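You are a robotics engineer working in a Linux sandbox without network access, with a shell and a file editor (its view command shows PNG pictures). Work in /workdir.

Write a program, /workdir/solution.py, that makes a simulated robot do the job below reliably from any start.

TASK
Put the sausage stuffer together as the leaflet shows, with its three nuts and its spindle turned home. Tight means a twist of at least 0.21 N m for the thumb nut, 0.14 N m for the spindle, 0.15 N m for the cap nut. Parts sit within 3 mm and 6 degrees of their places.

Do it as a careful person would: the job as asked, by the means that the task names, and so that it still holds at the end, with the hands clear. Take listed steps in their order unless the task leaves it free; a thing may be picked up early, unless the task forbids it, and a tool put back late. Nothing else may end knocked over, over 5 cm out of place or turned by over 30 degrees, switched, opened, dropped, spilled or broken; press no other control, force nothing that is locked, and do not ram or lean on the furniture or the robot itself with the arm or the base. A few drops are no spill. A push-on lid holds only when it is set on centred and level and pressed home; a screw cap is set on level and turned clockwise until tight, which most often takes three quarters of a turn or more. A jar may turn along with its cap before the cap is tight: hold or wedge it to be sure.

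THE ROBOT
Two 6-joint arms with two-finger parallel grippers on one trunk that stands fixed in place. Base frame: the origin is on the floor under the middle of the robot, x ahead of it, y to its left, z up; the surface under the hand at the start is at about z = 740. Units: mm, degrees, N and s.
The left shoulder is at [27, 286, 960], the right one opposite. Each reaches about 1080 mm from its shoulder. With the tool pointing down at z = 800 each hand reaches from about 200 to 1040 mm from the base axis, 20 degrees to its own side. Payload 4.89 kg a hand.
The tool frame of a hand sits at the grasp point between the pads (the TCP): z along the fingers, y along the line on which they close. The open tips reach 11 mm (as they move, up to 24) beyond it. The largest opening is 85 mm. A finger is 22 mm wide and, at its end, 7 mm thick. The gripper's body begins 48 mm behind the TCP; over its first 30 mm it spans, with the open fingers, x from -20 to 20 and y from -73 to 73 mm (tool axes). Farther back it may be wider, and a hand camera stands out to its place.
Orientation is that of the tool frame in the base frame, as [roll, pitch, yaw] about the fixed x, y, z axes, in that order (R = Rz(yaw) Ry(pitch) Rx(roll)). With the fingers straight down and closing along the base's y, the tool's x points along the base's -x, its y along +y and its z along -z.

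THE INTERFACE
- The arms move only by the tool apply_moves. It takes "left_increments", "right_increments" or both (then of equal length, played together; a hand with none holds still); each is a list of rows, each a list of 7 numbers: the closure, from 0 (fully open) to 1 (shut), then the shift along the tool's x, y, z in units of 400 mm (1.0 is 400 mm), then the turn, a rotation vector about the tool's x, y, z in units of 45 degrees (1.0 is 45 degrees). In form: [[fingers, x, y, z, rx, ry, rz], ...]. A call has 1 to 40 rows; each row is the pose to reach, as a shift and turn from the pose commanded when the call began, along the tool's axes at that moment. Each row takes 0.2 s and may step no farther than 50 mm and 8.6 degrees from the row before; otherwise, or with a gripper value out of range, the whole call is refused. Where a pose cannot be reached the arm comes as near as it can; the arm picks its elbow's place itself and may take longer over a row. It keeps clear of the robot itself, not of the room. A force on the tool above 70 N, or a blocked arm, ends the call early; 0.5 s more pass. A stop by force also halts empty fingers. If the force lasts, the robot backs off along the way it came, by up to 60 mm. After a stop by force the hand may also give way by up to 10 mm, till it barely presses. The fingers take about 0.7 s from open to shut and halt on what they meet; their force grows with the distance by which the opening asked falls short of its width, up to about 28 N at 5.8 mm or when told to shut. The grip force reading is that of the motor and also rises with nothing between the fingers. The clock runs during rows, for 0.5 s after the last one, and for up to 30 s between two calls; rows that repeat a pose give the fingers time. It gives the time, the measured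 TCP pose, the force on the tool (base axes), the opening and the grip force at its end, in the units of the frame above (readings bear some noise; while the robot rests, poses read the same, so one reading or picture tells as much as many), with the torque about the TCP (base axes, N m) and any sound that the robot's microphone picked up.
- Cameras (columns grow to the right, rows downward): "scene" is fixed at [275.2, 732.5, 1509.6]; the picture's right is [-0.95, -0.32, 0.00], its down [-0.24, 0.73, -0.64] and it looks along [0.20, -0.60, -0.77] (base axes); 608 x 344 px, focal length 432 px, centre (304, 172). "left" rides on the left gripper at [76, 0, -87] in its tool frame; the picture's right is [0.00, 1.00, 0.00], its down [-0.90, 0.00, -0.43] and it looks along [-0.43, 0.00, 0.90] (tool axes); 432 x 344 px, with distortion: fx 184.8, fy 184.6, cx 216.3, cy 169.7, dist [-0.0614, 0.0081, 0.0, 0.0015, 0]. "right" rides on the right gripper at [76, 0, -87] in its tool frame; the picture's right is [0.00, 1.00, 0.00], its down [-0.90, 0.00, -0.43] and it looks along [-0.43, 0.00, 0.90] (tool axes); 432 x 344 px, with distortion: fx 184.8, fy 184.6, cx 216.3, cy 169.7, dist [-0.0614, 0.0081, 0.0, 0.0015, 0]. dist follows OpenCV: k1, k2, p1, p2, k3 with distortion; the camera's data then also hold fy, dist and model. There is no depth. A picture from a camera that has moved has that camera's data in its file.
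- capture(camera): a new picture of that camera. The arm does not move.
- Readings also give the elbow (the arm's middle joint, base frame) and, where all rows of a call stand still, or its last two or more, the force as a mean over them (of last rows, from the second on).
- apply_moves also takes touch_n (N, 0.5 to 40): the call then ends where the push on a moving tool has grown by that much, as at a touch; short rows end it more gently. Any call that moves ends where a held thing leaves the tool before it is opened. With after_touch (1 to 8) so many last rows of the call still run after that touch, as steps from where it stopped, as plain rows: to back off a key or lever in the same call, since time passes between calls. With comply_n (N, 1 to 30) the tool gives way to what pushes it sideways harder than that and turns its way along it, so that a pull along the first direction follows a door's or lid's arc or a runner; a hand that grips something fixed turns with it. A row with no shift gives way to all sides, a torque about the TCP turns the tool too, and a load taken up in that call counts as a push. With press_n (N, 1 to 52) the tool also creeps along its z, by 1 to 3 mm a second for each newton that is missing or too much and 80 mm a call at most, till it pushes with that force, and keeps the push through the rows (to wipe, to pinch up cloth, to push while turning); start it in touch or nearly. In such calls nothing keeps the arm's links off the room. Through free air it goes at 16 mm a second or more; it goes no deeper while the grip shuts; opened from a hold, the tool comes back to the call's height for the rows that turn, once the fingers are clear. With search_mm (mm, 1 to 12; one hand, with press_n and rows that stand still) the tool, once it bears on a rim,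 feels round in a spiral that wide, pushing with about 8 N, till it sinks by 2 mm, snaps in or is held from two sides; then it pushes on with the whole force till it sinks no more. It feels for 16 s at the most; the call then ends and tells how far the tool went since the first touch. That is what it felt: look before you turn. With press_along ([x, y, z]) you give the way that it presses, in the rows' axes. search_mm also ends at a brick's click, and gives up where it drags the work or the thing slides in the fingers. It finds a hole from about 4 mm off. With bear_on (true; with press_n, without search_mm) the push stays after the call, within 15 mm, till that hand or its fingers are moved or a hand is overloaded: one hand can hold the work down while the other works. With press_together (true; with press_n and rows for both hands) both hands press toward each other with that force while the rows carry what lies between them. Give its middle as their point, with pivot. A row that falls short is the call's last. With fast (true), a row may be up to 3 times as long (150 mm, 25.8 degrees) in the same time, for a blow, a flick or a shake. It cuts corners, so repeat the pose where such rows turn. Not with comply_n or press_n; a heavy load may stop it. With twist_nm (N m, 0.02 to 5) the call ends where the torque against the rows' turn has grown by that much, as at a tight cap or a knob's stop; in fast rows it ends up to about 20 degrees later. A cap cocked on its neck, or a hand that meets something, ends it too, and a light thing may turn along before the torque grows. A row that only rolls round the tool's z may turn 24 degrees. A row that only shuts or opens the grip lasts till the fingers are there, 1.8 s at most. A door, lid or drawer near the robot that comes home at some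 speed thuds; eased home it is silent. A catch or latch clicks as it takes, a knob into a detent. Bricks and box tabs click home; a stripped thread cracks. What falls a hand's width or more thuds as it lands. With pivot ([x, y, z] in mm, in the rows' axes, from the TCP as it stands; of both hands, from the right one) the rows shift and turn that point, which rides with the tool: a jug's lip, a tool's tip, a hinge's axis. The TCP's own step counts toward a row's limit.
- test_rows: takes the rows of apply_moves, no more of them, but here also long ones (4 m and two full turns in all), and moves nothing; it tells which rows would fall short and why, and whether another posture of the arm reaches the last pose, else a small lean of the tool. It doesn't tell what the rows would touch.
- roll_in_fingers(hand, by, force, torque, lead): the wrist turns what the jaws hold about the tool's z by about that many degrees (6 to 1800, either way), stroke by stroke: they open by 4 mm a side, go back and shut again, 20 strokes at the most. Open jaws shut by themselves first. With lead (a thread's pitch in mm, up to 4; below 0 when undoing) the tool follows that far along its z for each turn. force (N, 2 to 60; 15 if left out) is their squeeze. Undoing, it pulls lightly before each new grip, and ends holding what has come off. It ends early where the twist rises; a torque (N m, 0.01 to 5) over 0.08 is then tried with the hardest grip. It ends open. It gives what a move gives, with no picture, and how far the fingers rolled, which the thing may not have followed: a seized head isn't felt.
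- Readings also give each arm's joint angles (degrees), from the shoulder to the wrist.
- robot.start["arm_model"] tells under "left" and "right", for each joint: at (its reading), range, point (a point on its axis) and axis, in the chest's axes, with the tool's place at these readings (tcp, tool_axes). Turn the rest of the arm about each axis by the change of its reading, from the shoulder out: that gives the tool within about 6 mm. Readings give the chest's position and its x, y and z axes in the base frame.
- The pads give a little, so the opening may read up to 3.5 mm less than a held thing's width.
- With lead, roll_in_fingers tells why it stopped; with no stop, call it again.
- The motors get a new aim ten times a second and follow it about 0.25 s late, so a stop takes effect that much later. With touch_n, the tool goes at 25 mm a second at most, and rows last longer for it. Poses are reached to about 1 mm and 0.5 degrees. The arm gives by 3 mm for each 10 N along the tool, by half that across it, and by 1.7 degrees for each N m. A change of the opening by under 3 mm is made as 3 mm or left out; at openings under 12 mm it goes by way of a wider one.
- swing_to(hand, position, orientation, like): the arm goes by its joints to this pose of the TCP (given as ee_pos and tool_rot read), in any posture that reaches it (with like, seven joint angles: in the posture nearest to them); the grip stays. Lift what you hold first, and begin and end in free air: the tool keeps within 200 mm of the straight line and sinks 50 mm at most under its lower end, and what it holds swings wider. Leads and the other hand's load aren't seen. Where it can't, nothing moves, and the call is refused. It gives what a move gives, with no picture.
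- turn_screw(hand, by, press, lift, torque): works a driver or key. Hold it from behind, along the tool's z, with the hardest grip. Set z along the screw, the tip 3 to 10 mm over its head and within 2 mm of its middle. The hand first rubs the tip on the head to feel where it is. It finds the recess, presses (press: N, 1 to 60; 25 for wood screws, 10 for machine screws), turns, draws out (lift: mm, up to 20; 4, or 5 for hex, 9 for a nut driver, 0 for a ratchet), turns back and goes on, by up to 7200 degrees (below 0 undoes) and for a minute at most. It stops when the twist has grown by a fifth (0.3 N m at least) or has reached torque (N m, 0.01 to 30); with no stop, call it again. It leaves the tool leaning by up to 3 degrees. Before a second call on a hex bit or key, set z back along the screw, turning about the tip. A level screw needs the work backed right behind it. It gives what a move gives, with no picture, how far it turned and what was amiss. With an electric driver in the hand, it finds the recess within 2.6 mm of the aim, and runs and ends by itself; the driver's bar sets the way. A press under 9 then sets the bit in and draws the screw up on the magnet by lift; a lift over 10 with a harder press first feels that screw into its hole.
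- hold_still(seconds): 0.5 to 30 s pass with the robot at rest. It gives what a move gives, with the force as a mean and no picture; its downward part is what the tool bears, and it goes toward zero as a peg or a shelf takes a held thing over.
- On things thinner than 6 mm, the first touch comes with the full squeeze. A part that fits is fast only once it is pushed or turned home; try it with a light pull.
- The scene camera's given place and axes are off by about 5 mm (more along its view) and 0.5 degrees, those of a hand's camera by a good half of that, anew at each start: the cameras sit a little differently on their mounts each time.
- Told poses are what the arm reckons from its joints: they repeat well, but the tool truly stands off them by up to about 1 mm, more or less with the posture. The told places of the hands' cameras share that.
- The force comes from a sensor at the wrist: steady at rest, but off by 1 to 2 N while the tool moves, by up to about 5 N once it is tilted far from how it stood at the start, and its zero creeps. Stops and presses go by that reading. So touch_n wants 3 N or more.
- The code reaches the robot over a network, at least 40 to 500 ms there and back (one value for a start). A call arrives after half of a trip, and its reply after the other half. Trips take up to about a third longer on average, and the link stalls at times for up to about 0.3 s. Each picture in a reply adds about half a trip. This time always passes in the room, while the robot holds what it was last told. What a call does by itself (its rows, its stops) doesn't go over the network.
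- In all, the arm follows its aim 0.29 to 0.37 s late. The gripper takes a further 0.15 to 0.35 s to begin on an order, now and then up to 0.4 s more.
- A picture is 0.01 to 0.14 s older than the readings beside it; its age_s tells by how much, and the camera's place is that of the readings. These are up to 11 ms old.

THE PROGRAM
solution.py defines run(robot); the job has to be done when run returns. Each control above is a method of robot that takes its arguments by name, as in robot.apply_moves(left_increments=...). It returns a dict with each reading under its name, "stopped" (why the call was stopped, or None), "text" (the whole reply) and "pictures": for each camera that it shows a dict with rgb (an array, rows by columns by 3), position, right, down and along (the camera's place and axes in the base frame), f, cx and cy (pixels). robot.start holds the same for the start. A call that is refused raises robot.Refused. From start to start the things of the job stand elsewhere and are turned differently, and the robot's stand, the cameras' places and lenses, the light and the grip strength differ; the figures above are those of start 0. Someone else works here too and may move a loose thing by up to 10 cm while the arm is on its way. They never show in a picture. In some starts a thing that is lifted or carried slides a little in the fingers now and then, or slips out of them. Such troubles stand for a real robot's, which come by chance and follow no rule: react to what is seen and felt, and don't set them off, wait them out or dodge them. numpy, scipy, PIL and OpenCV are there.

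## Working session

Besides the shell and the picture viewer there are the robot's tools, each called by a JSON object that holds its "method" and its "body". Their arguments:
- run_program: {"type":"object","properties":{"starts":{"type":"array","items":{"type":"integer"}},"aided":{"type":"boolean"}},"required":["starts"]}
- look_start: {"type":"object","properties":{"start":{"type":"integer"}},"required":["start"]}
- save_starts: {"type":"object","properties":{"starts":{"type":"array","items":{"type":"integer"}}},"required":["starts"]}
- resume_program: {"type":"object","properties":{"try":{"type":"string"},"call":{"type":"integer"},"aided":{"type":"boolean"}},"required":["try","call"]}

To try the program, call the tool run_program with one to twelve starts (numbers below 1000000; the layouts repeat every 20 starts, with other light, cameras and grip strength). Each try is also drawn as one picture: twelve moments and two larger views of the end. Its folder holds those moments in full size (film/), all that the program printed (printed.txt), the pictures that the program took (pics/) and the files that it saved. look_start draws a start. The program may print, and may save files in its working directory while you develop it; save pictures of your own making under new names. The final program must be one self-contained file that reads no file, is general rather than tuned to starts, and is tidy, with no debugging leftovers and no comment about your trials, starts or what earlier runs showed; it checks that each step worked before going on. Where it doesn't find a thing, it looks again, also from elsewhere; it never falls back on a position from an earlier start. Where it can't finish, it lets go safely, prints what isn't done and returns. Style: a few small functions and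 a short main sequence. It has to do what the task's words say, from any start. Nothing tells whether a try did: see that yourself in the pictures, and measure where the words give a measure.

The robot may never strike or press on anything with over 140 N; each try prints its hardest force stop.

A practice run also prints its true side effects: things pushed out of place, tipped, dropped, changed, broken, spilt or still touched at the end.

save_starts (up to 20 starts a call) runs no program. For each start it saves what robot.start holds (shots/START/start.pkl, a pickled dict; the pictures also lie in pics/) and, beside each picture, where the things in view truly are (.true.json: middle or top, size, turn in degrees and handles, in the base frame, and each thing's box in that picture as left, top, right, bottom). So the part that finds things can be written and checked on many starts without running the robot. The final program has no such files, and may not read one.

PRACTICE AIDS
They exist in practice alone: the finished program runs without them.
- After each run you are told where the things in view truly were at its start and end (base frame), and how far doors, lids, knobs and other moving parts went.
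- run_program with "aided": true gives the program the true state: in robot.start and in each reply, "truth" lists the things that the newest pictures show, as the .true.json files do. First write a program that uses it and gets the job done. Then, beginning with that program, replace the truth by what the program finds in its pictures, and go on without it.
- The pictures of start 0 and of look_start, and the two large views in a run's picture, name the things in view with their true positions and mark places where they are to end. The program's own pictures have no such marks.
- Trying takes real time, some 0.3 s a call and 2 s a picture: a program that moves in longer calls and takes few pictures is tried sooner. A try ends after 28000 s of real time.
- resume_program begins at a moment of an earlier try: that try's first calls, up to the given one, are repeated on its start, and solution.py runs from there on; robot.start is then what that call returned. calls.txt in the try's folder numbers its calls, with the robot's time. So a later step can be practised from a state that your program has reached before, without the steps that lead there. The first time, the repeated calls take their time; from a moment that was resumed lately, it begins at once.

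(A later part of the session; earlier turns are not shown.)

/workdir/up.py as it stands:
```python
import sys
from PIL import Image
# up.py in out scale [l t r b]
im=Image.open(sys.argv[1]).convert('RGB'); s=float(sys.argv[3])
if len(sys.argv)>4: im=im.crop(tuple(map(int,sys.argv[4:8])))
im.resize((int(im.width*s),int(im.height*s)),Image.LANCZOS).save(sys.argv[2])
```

View /workdir/tmp/all0.png

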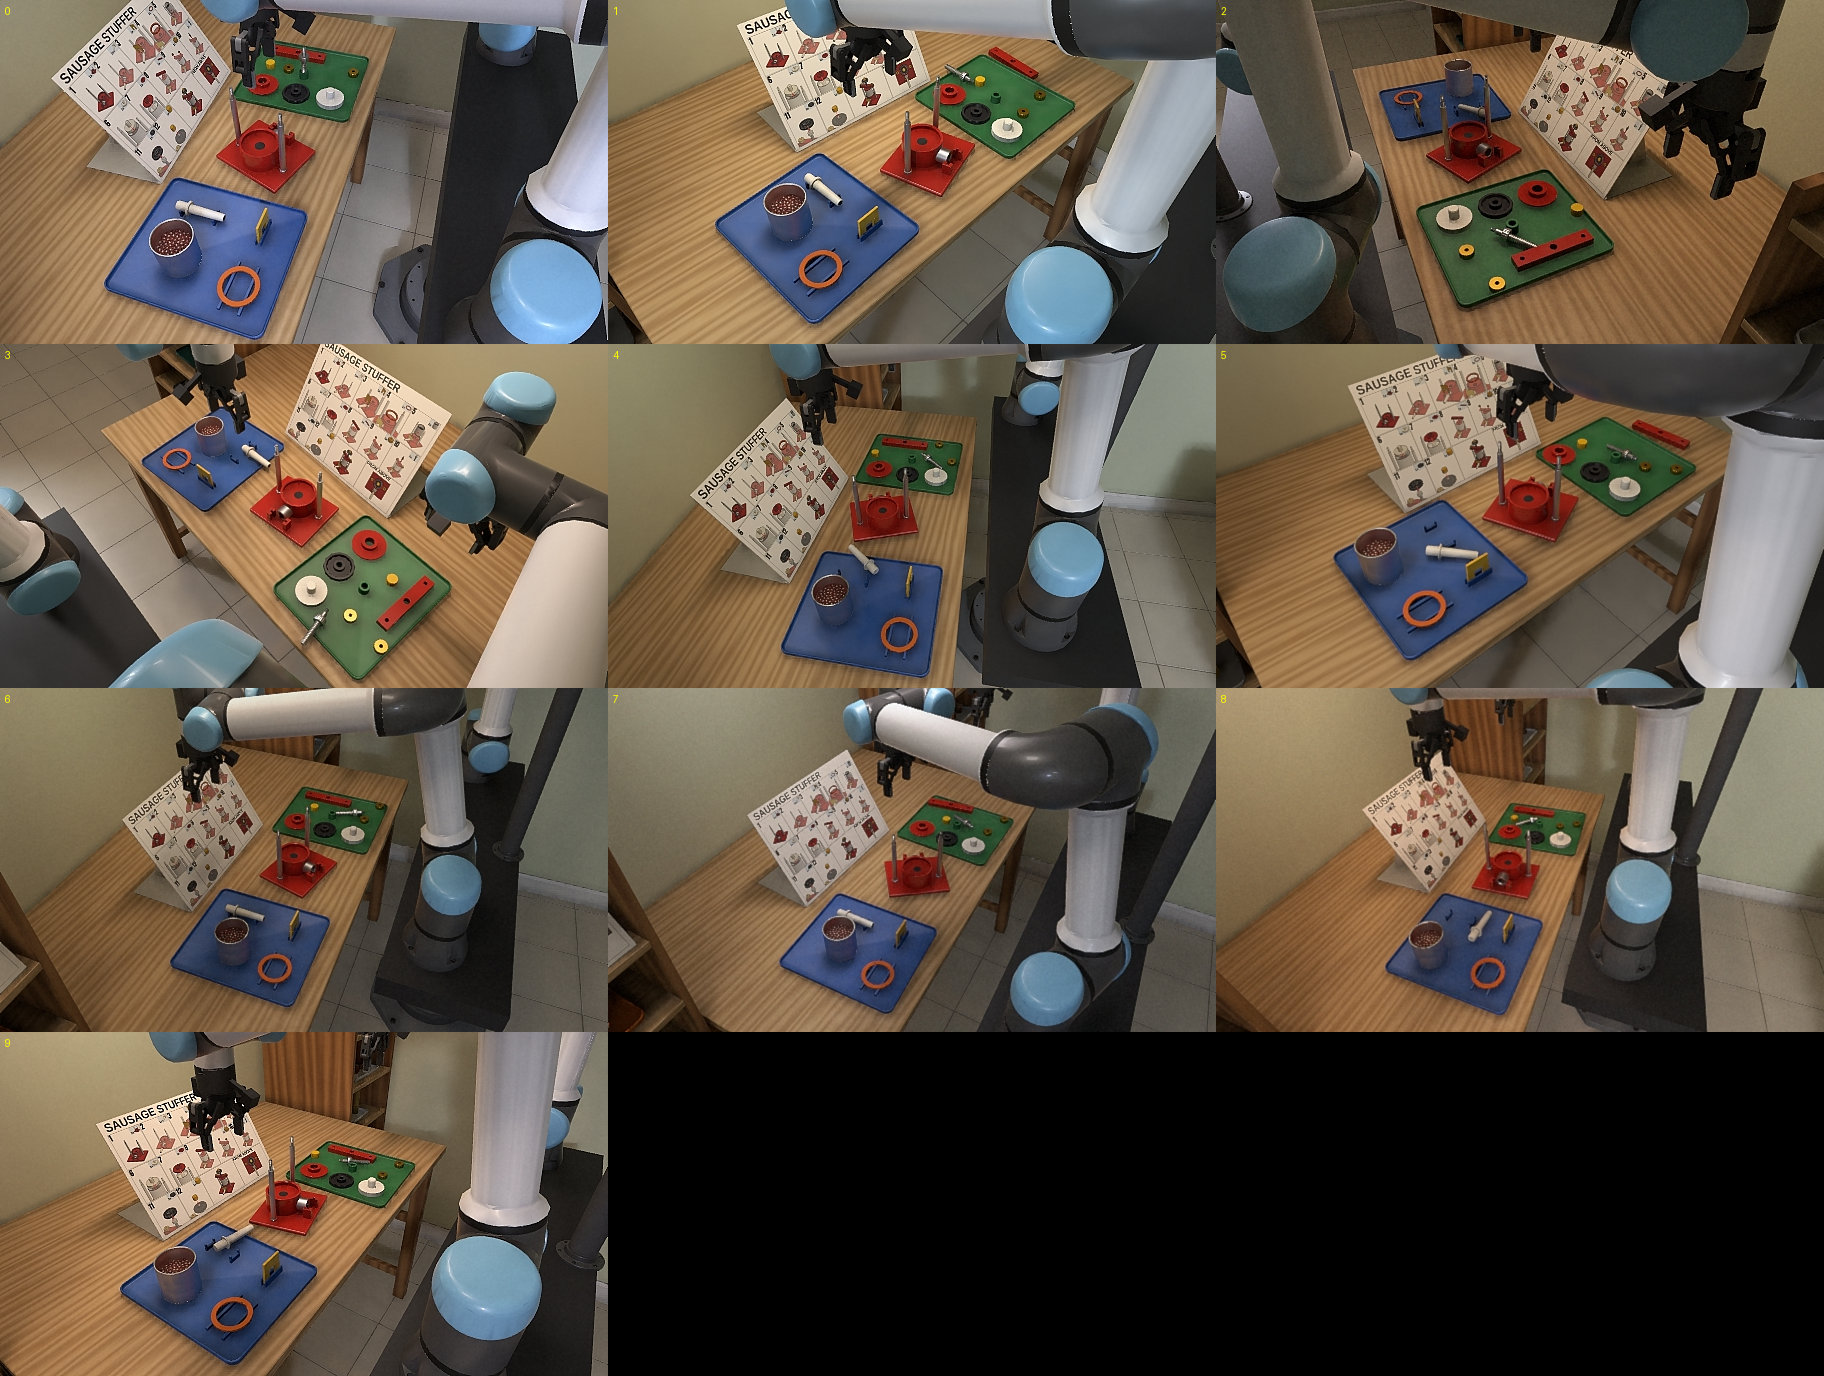

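View /workdir/tmp/all1.png

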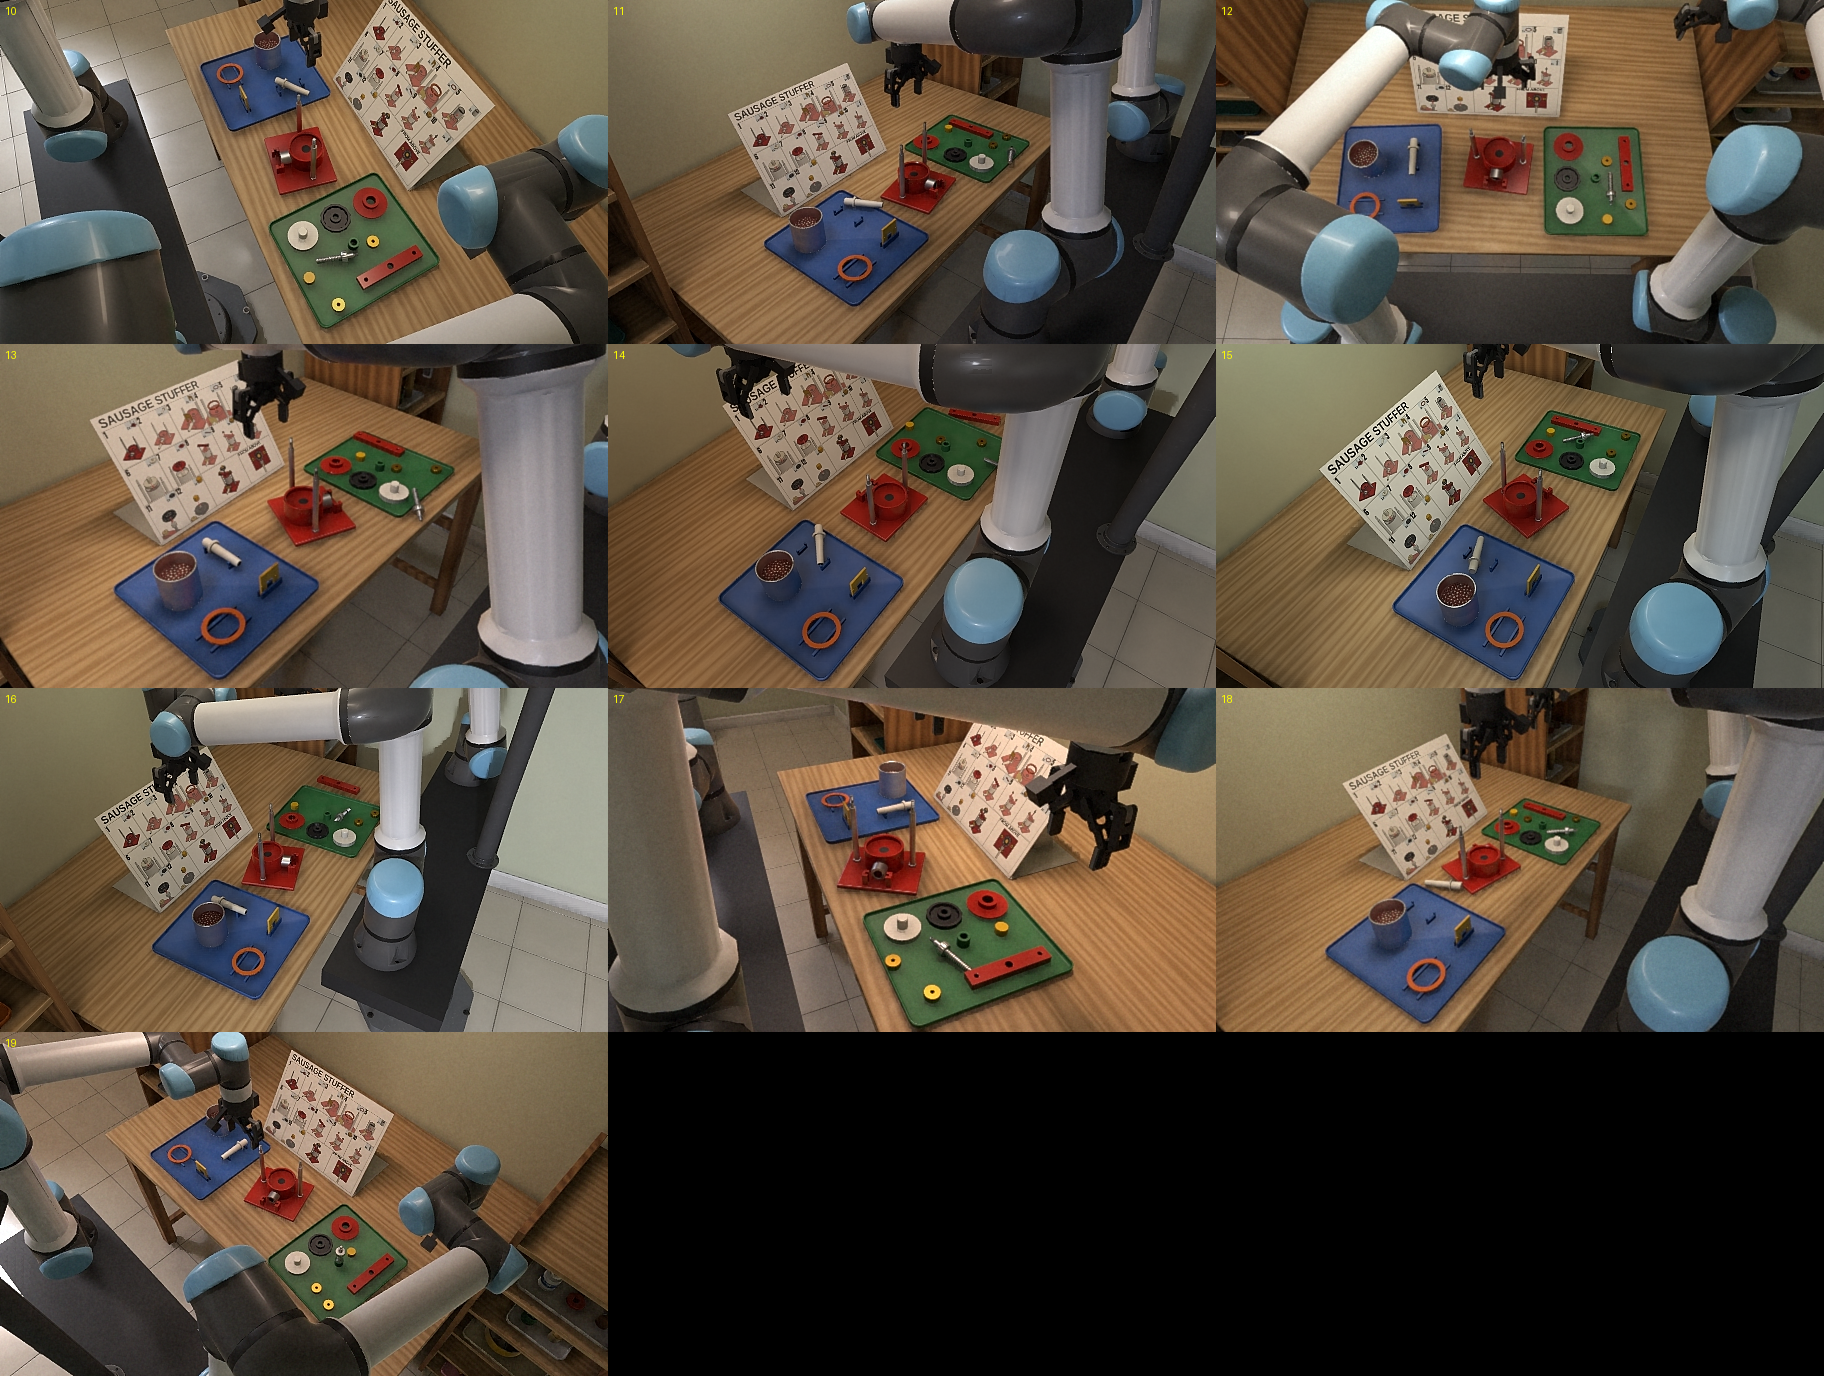

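```bash
cd /workdir; python3 - <<'E'
import json,glob
for s in [1,2,4,5,14,18]:
    for t in json.load(open(f'shots/{s}/pics/000_scene.true.json'))['things']:
        if t['name'] in('sausage stuffer leaflet','spindle','stuffing tube','yoke'): print(s,t)
E
mkdir -p dev; cat > dev/base0.py <<'E'
import numpy as np, cv2, pickle, json
from scipy.spatial.transform import Rotation as Rot

def unit(v):
    v=np.asarray(v,float); return v/np.linalg.norm(v)
def down(yaw):
    """Fingers down; the tool's x points along base direction yaw (deg)."""
    a=np.radians(yaw); x=np.array([np.cos(a),np.sin(a),0]); z=np.array([0,0,-1.])
    return np.column_stack([x,np.cross(z,x),z])
def frame(z,xhint):
    z=unit(z); x=unit(np.asarray(xhint,float)-z*np.dot(xhint,z))
    return np.column_stack([x,np.cross(z,x),z])
CAM_P=np.array([76,0,-87.]); CAM_A=unit([-0.43,0,0.903]); CAM_R=np.array([0,1.,0]); CAM_D=np.cross(CAM_A,CAM_R)
def cam_pose(pos,along,right):
    along=unit(along); right=unit(np.asarray(right,float)-along*np.dot(right,along)); d=np.cross(along,right)
    R=np.column_stack([right,d,along])@np.column_stack([CAM_R,CAM_D,CAM_A]).T
    return np.asarray(pos,float)-R@CAM_P,R
class Arm:
    def __init__(s,robot,side):
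        s.robot=robot; s.side=side; s.grip=0.0; s.read(robot.start)
        if s.r[side+'_width']<80 and s.r[side+'_finger_force']>8: s.grip=1.0
        else: s.grip=float(np.clip(1-s.r[side+'_width']/85,0,1))
    def read(s,r):
        s.r=r; s.p=np.array(r[s.side+'_ee_pos'],float)
        s.R=Rot.from_euler('xyz',r[s.side+'_tool_rot'],degrees=True).as_matrix()
        s.f=np.array(r[s.side+'_contact_force']); s.w=r[s.side+'_width']; s.t=np.array(r[s.side+'_wrist_torque'])
        return r
    def rows(s,p,R,step=40,turn=8,grip=None):
        g=s.grip if grip is None else grip
        d=s.R.T@(np.asarray(p,float)-s.p); rv=np.degrees(Rot.from_matrix(s.R.T@R).as_rotvec())
        n=int(max(1,np.ceil(np.linalg.norm(d)/step),np.ceil(np.linalg.norm(rv)/turn)))
        return [[g,*(d*k/n/400),*(rv*k/n/45)] for k in range(1,n+1)]
    def go(s,p,R=None,step=40,turn=8,**kw):
        R=s.R if R is None else R
        while True:
            rows=s.rows(p,R,step,turn)
            r=s.read(s.robot.apply_moves(**{s.side+'_increments':[[float(x) for x in w] for w in rows[:40]]},**kw))
            if len(rows)<=40 or r['stopped']: return r
    def fingers(s,width):
        s.grip=float(np.clip(1-width/85,0,1))
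        return s.read(s.robot.apply_moves(**{s.side+'_increments':[[s.grip,0,0,0,0,0,0]]*2}))
    def snap(s,name=None):
        r=s.robot.capture(camera=s.side); pic=r['pictures'][s.side]
        if name:
            cv2.imwrite(name+'.png',pic['rgb'][:,:,::-1])
            pickle.dump(dict(pic=pic,p=s.p,R=s.R,truth=r.get('truth')),open(name+'.pkl','wb'))
        return pic
def truth(r,name):
    t=r['truth']; t=t['things'] if isinstance(t,dict) else t
    return [x for x in t if x['name']==name]
E
cat dev/base0.py > solution.py; cat >> solution.py <<'E'
def run(robot):
    print(robot.start['truth'])
    L=Arm(robot,'left')
    lf=truth(robot.start,'sausage stuffer leaflet')[0]
    c=np.array(lf['centre'])
    n=unit([-0.8,0,0.6]); up=unit([0.6,0,0.8])
    p,R=cam_pose(c+n*260,-n,[0,1,0])
    r=L.go(p,R); print(r['text']); print(r.keys()); print(r['pictures'].keys())
    L.snap('lf0')
E
```

```text
1 {'name': 'yoke', 'centre': [600.0, -252.0, 748.0], 'size': [164.0, 30.0, 16.0], 'yaw': 174.0, 'tilt': 0, 'foot_top_z': [740.0, 756.0], 'box': [380, 47, 431, 80]}
1 {'name': 'stuffing tube', 'centre': [580.0, 421.0, 764.0], 'size': [32.0, 107.0, 32.0], 'yaw': -87.0, 'tilt': 5, 'foot_top_z': [746.0, 781.0], 'box': [196, 173, 235, 206]}
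1 {'name': 'spindle', 'centre': [662.0, -95.0, 759.0], 'size': [28.0, 28.0, 98.0], 'yaw': -177.0, 'tilt': 93, 'foot_top_z': [742.0, 775.0], 'box': [336, 64, 366, 83]}
1 {'name': 'sausage stuffer leaflet', 'centre': [814.0, 174.0, 873.0], 'size': [420.0, 193.0, 265.0], 'yaw': -93.0, 'tilt': 0, 'foot_top_z': [740.0, 1005.0], 'box': [128, 7, 323, 153]}
2 {'name': 'yoke', 'centre': [472.0, -307.0, 752.0], 'size': [164.0, 30.0, 16.0], 'yaw': 4.0, 'tilt': 0, 'foot_top_z': [744.0, 760.0], 'box': [295, 229, 378, 272]}
2 {'name': 'stuffing tube', 'centre': [495.0, 239.0, 757.0], 'size': [32.0, 107.0, 32.0], 'yaw': -148.0, 'tilt': 13, 'foot_top_z': [733.0, 781.0], 'box': [242, 104, 275, 118]}
2 {'name': 'spindle', 'centre': [412.0, -255.0, 756.0], 'size': [28.0, 28.0, 98.0], 'yaw': -100.0, 'tilt': 83, 'foot_top_z': [734.0, 778.0], 'box': [275, 227, 322, 249]}
2 {'name': 'sausage stuffer leaflet', 'centre': [723.0, 6.0, 873.0], 'size': [420.0, 193.0, 265.0], 'yaw': -86.0, 'tilt': 0, 'foot_top_z': [740.0, 1005.0], 'box': [302, 35, 456, 201]}
4 {'name': 'yoke', 'centre': [468.0, -234.0, 752.0], 'size': [164.0, 30.0, 16.0], 'yaw': -2.0, 'tilt': 0, 'foot_top_z': [744.0, 760.0], 'box': [274, 93, 320, 107]}
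4 {'name': 'stuffing tube', 'centre': [476.0, 302.0, 761.0], 'size': [32.0, 107.0, 32.0], 'yaw': 53.0, 'tilt': 3, 'foot_top_z': [743.0, 779.0], 'box': [240, 200, 271, 230]}
4 {'name': 'spindle', 'centre': [359.0, -142.0, 756.0], 'size': [28.0, 28.0, 98.0], 'yaw': 143.0, 'tilt': 83, 'foot_top_z': [737.0, 776.0], 'box': [313, 109, 335, 126]}
4 {'name': 'sausage stuffer leaflet', 'centre': [722.0, 179.0, 873.0], 'size': [420.0, 193.0, 265.0], 'yaw': -93.0, 'tilt': 0, 'foot_top_z': [740.0, 1005.0], 'box': [82, 54, 241, 240]}
5 {'name': 'yoke', 'centre': [579.0, -371.0, 748.0], 'size': [164.0, 30.0, 16.0], 'yaw': -172.0, 'tilt': 0, 'foot_top_z': [740.0, 756.0], 'box': [416, 76, 475, 107]}
5 {'name': 'stuffing tube', 'centre': [576.0, 319.0, 757.0], 'size': [32.0, 107.0, 32.0], 'yaw': -42.0, 'tilt': 10, 'foot_top_z': [734.0, 781.0], 'box': [210, 200, 262, 215]}
5 {'name': 'spindle', 'centre': [585.0, -218.0, 756.0], 'size': [28.0, 28.0, 98.0], 'yaw': 0.0, 'tilt': 83, 'foot_top_z': [737.0, 776.0], 'box': [390, 100, 422, 116]}
5 {'name': 'sausage stuffer leaflet', 'centre': [856.0, 117.0, 873.0], 'size': [420.0, 193.0, 265.0], 'yaw': -89.0, 'tilt': 0, 'foot_top_z': [740.0, 1005.0], 'box': [132, 11, 325, 170]}
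14 {'name': 'yoke', 'centre': [436.0, -270.0, 748.0], 'size': [164.0, 30.0, 16.0], 'yaw': -162.0, 'tilt': 0, 'foot_top_z': [740.0, 756.0], 'box': [340, 64, 393, 82]}
14 {'name': 'stuffing tube', 'centre': [490.0, 387.0, 757.0], 'size': [32.0, 107.0, 32.0], 'yaw': -137.0, 'tilt': 13, 'foot_top_z': [733.0, 781.0], 'box': [204, 180, 218, 221]}
14 {'name': 'spindle', 'centre': [261.0, -108.0, 758.0], 'size': [28.0, 28.0, 98.0], 'yaw': -174.0, 'tilt': 103, 'foot_top_z': [733.0, 783.0], 'box': [375, 113, 390, 123]}
14 {'name': 'sausage stuffer leaflet', 'centre': [718.0, 128.0, 873.0], 'size': [420.0, 193.0, 265.0], 'yaw': -92.0, 'tilt': 0, 'foot_top_z': [740.0, 1005.0], 'box': [114, 19, 286, 167]}
18 {'name': 'yoke', 'centre': [619.0, -244.0, 752.0], 'size': [164.0, 30.0, 16.0], 'yaw': -1.0, 'tilt': 0, 'foot_top_z': [744.0, 760.0], 'box': [307, 113, 350, 133]}
18 {'name': 'stuffing tube', 'centre': [658.0, 249.0, 753.0], 'size': [32.0, 107.0, 32.0], 'yaw': -67.0, 'tilt': 146, 'foot_top_z': [726.0, 781.0], 'box': [208, 191, 247, 203]}
18 {'name': 'spindle', 'centre': [502.0, -157.0, 756.0], 'size': [28.0, 28.0, 98.0], 'yaw': 30.0, 'tilt': 83, 'foot_top_z': [737.0, 776.0], 'box': [331, 138, 361, 147]}
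```

{"method": "run_program", "body": {"starts": [1], "aided": true}}

```text
start 1: the program ran to its end; ended at 3 s after 2 calls; force stops 0; side effects: none; picture: runs/003_start1/film.png
truly, at the start (base frame, mm): stuffer stand middle [502.0, 184.0, 833.0], turned -73.0 degrees; sealing ring middle [435.0, 537.0, 754.0], turned -87.0 degrees; filled barrel middle [561.0, 515.0, 786.0], turned -106.0 degrees; piston middle [435.0, -15.0, 763.0], turned -90.0 degrees; barrel cover middle [625.0, -17.0, 755.0], turned -90.0 degrees; yoke middle [600.0, -252.0, 748.0], turned 174.0 degrees; hand grip middle [528.0, -11.0, 752.0], turned -90.0 degrees; stuffing tube middle [580.0, 421.0, 764.0], turned -87.0 degrees; locking clip middle [442.0, 413.0, 773.0], turned -87.0 degrees; thumb nut middle [447.0, -96.0, 750.0], turned -17.0 degrees; thumb nut middle [459.0, -184.0, 750.0], turned 24.0 degrees; spindle middle [662.0, -95.0, 759.0], turned -177.0 degrees; cap nut middle [605.0, -116.0, 752.0], turned 162.0 degrees; spindle tray middle [530.0, -85.0, 753.0], turned -90.0 degrees; barrel tray middle [523.0, 482.0, 752.0], turned -87.0 degrees; sausage stuffer leaflet middle [814.0, 174.0, 873.0], turned -93.0 degrees
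truly, at the end (base frame, mm): stuffer stand middle [502.0, 184.0, 833.0], turned -73.0 degrees; sealing ring middle [435.0, 537.0, 754.0], turned -87.0 degrees; filled barrel middle [561.0, 515.0, 786.0], turned -106.0 degrees; piston middle [435.0, -15.0, 763.0], turned -90.0 degrees; barrel cover middle [625.0, -17.0, 755.0], turned -90.0 degrees; yoke middle [600.0, -252.0, 748.0], turned 174.0 degrees; hand grip middle [528.0, -11.0, 752.0], turned -90.0 degrees; stuffing tube middle [580.0, 421.0, 764.0], turned -87.0 degrees; locking clip middle [442.0, 413.0, 773.0], turned -87.0 degrees; thumb nut middle [447.0, -96.0, 750.0], turned -17.0 degrees; thumb nut middle [459.0, -184.0, 750.0], turned 24.0 degrees; spindle middle [662.0, -95.0, 759.0], turned -177.0 degrees; cap nut middle [605.0, -116.0, 752.0], turned 162.0 degrees; sausage stuffer leaflet middle [814.0, 174.0, 873.0], turned -93.0 degrees; spindle tray middle [530.0, -85.0, 753.0], turned -90.0 degrees; barrel tray middle [523.0, 482.0, 752.0], turned -87.0 degrees
}, {'name': 'stuffing tube', 'centre': [580.0, 421.0, 764.0], 'size': [32.0, 107.0, 32.0], 'yaw': -87.0, 'tilt': 5, 'foot_top_z': [746.0, 781.0]}, {'name': 'locking clip', 'centre': [442.0, 413.0, 773.0], 'size': [51.0, 5.0, 58.0], 'yaw': -87.0, 'tilt': 0, 'foot_top_z': [744.0, 802.0]}, {'name': 'thumb nut', 'centre': [447.0, -96.0, 750.0], 'size': [30.0, 30.0, 13.0], 'yaw': -17.0, 'tilt': 0, 'foot_top_z': [744.0, 757.0]}, {'name': 'thumb nut', 'centre': [459.0, -184.0, 750.0], 'size': [30.0, 30.0, 13.0], 'yaw': 24.0, 'tilt': 0, 'foot_top_z': [744.0, 757.0]}, {'name': 'spindle', 'centre': [662.0, -95.0, 759.0], 'size': [28.0, 28.0, 98.0], 'yaw': -177.0, 'tilt': 93, 'foot_top_z': [742.0, 775.0]}, {'name': 'cap nut', 'centre': [605.0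, -116.0, 752.0], 'size': [27.0, 27.0, 17.0], 'yaw': 162.0, 'tilt': 0, 'foot_top_z': [744.0, 761.0]}, {'name': 'spindle tray', 'centre': [530.0, -85.0, 753.0], 'size': [280.0, 320.0, 26.0], 'yaw': -90.0, 'tilt': 0, 'foot_top_z': [740.0, 766.0]}, {'name': 'barrel tray', 'centre': [523.0, 482.0, 752.0], 'size': [280.0, 320.0, 24.0], 'yaw': -87.0, 'tilt': 0, 'foot_top_z': [740.0, 764.0]}, {'name': 'sausage stuffer leaflet', 'centre': [814.0, 174.0, 873.0], 'size': [420.0, 193.0, 265.0], 'yaw': -93.0, 'tilt': 0, 'foot_top_z': [740.0, 1005.0]}]
time_s: 2.1
left_ee_pos: [712.8, 173.5, 987.1]
left_tool_rot: [179.9, 27.7, 179.8]
left_contact_force: [-0.3, -1.2, 0.7]
left_wrist_torque: [0.1, 0.02, 0.13]
left_width: 85.3
left_finger_force: 0.1
left_joint angles: [11.5, 21.1, 0.0, 99.7, 148.1, 95.3, 10.0]
left_elbow: [209.0, 383.0, 1356.0]
right_ee_pos: [538.6, -155.6, 1046.6]
right_tool_rot: [180.0, 0.0, 180.0]
right_contact_force: [-0.1, 0.6, -0.5]
right_wrist_torque: [-0.08, 0.01, 0.0]
right_width: 85.3
right_finger_force: 0.0
right_joint angles: [14.7, 6.7, 0.0, 97.1, 103.8, 90.0, 14.7]
right_elbow: [106.0, -401.0, 1382.0]
left joints allow a turn about the tool's z of: [180.0, -160.0]
chest position: [0.0, 0.0, 959.8]
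chest axes: [[1.0, -0.0001, 0.0], [0.0001, 1.0, 0.0], [0.0, 0.0, 1.0]]
dict_keys(['stopped', 'text', 'time_s', 'left_ee_pos', 'left_tool_rot', 'left_contact_force', 'left_wrist_torque', 'left_width', 'left_finger_force', 'left_joint angles', 'left_elbow', 'right_ee_pos', 'right_tool_rot', 'right_contact_force', 'right_wrist_torque', 'right_width', 'right_finger_force', 'right_joint angles', 'right_elbow', "left joints allow a turn about the tool's z of", 'chest position', 'chest axes', 'truth', 'pictures'])
dict_keys([])
```

```bash
cd /workdir; ls -R runs/003_start1; cat runs/003_start1/calls.txt; python3 up.py runs/003_start1/lf0.png tmp/a.png 3
```

```text
runs/003_start1:
calls.txt
film
film.png
lf0.pkl
lf0.png
pics
printed.txt
solution.py

runs/003_start1/film:
00_0s.png
01_0s.png
02_0s.png
03_0s.png
04_0s.png
05_0s.png
06_3s.png
07_3s.png
08_3s.png
09_3s.png
10_3s.png
11_3s.png

runs/003_start1/pics:
000_left.json
000_left.png
000_right.json
000_right.png
000_scene.json
000_scene.png
002_left.json
002_left.png
1 2.1 s apply_moves
2 2.4 s capture
```

View /workdir/tmp/a.png

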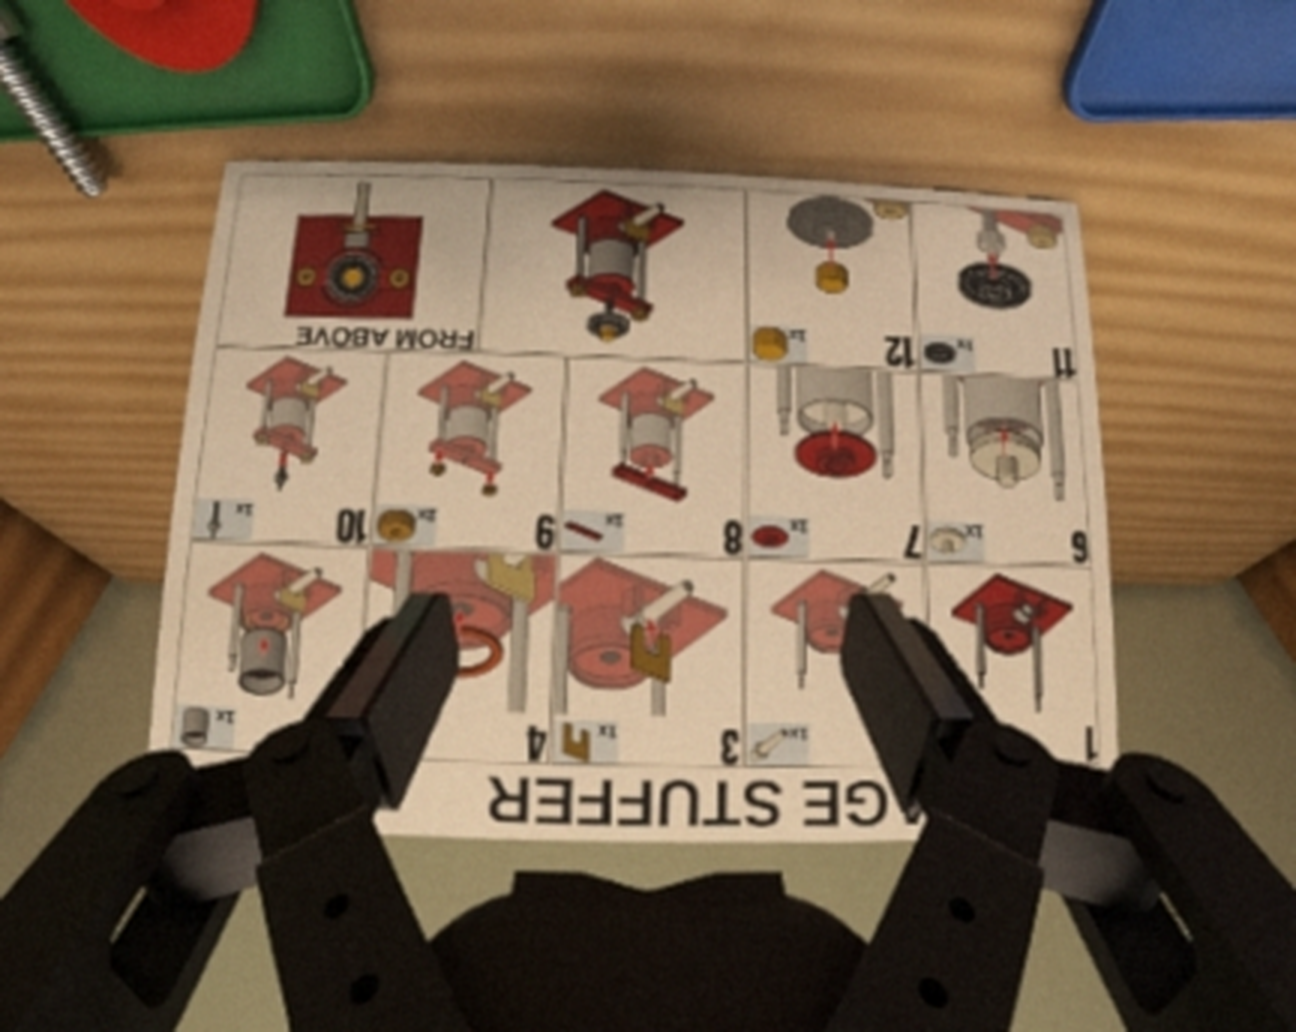

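```bash
cd /workdir; cat dev/base0.py > solution.py; cat >> solution.py <<'E'
def run(robot):
    L=Arm(robot,'left')
    lf=truth(robot.start,'sausage stuffer leaflet')[0]
    c=np.array(lf['centre']); a=np.radians(lf['yaw']+90)
    fw=np.array([np.cos(a),np.sin(a),0]); lt=np.array([-np.sin(a),np.cos(a),0]); Z=np.array([0,0,1.])
    up=fw*0.46+Z*0.888; n=-fw*0.888+Z*0.46
    foot=c-fw*96; foot[2]=742
    n2=unit(n+0.15*up)
    k=0
    for h,ys in((235,(140,0,-140)),(165,(-140,0,140)),(95,(140,0,-140))):
        for y in ys:
            p,R=cam_pose(foot+up*h+lt*y+n2*140,-n2,lt)
            r=L.go(p,R); print(r['stopped'],np.round(L.p-p))
            L.snap('lf%d'%k); k+=1
E
```

```text
(no output)
```

{"method": "run_program", "body": {"starts": [1], "aided": true}}

```text
start 1: the program ran to its end; ended at 21 s after 18 calls; force stops 0; side effects: none; picture: runs/004_start1/film.png
truly, at the start (base frame, mm): stuffer stand middle [502.0, 184.0, 833.0], turned -73.0 degrees; sealing ring middle [435.0, 537.0, 754.0], turned -87.0 degrees; filled barrel middle [561.0, 515.0, 786.0], turned -106.0 degrees; piston middle [435.0, -15.0, 763.0], turned -90.0 degrees; barrel cover middle [625.0, -17.0, 755.0], turned -90.0 degrees; yoke middle [600.0, -252.0, 748.0], turned 174.0 degrees; hand grip middle [528.0, -11.0, 752.0], turned -90.0 degrees; stuffing tube middle [580.0, 421.0, 764.0], turned -87.0 degrees; locking clip middle [442.0, 413.0, 773.0], turned -87.0 degrees; thumb nut middle [447.0, -96.0, 750.0], turned -17.0 degrees; thumb nut middle [459.0, -184.0, 750.0], turned 24.0 degrees; spindle middle [662.0, -95.0, 759.0], turned -177.0 degrees; cap nut middle [605.0, -116.0, 752.0], turned 162.0 degrees; spindle tray middle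 [530.0, -85.0, 753.0], turned -90.0 degrees; barrel tray middle [523.0, 482.0, 752.0], turned -87.0 degrees; sausage stuffer leaflet middle [814.0, 174.0, 873.0], turned -93.0 degrees
truly, at the end (base frame, mm): stuffer stand middle [502.0, 184.0, 833.0], turned -73.0 degrees; sealing ring middle [435.0, 537.0, 754.0], turned -87.0 degrees; filled barrel middle [561.0, 515.0, 786.0], turned -106.0 degrees; piston middle [435.0, -15.0, 763.0], turned -90.0 degrees; barrel cover middle [625.0, -17.0, 755.0], turned -90.0 degrees; yoke middle [600.0, -252.0, 748.0], turned 174.0 degrees; hand grip middle [528.0, -11.0, 752.0], turned -90.0 degrees; stuffing tube middle [580.0, 421.0, 764.0], turned -87.0 degrees; locking clip middle [442.0, 413.0, 773.0], turned -87.0 degrees; thumb nut middle [447.0, -96.0, 750.0], turned -17.0 degrees; thumb nut middle [459.0, -184.0, 750.0], turned 24.0 degrees; spindle middle [662.0, -95.0, 759.0], turned -177.0 degrees; cap nut middle [605.0, -116.0, 752.0], turned 162.0 degrees; sausage stuffer leaflet middle [814.0, 174.0, 873.0], turned -93.0 degrees; spindle tray middle [530.0, -85.0, 753.0], turned -90.0 degrees
None [-1. -1.  0.]
None [ 1.  0. -0.]
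None [-1.  1.  1.]
None [ 0. -0. -1.]
None [-1.  0.  0.]
None [-1. -0.  1.]
None [-1. -0.  0.]
None [ 0. -0.  1.]
None [-2. -0.  0.]
```

```bash
cd /workdir; cat > mont.py <<'E'
import sys
from PIL import Image, ImageDraw
# mont.py out cols scale rot crop(l,t,r,b or -) files...
out,cols,s,rot,crop=sys.argv[1:6]; cols=int(cols); s=float(s)
ims=[]
for f in sys.argv[6:]:
    im=Image.open(f).convert('RGB')
    if crop!='-': im=im.crop(tuple(map(int,crop.split(','))))
    im=im.rotate(int(rot)).resize((int(im.width*s),int(im.height*s)),Image.BICUBIC)
    ImageDraw.Draw(im).text((3,3),f.split('/')[-1],fill=(255,255,0)); ims.append(im)
w=max(i.width for i in ims);h=max(i.height for i in ims)
W=Image.new('RGB',(w*cols,h*((len(ims)+cols-1)//cols)))
for k,i in enumerate(ims): W.paste(i,((k%cols)*w,(k//cols)*h))
W.save(out)
E
d=runs/004_start1; python3 mont.py tmp/a.png 2 2.4 180 30,10,400,215 $d/lf0.png $d/lf1.png $d/lf2.png $d/lf5.png $d/lf4.png $d/lf3.png;  python3 mont.py tmp/b.png 2 2.4 180 30,10,400,215 $d/lf6.png $d/lf7.png $d/lf8.png
```

```text
(no output)
```

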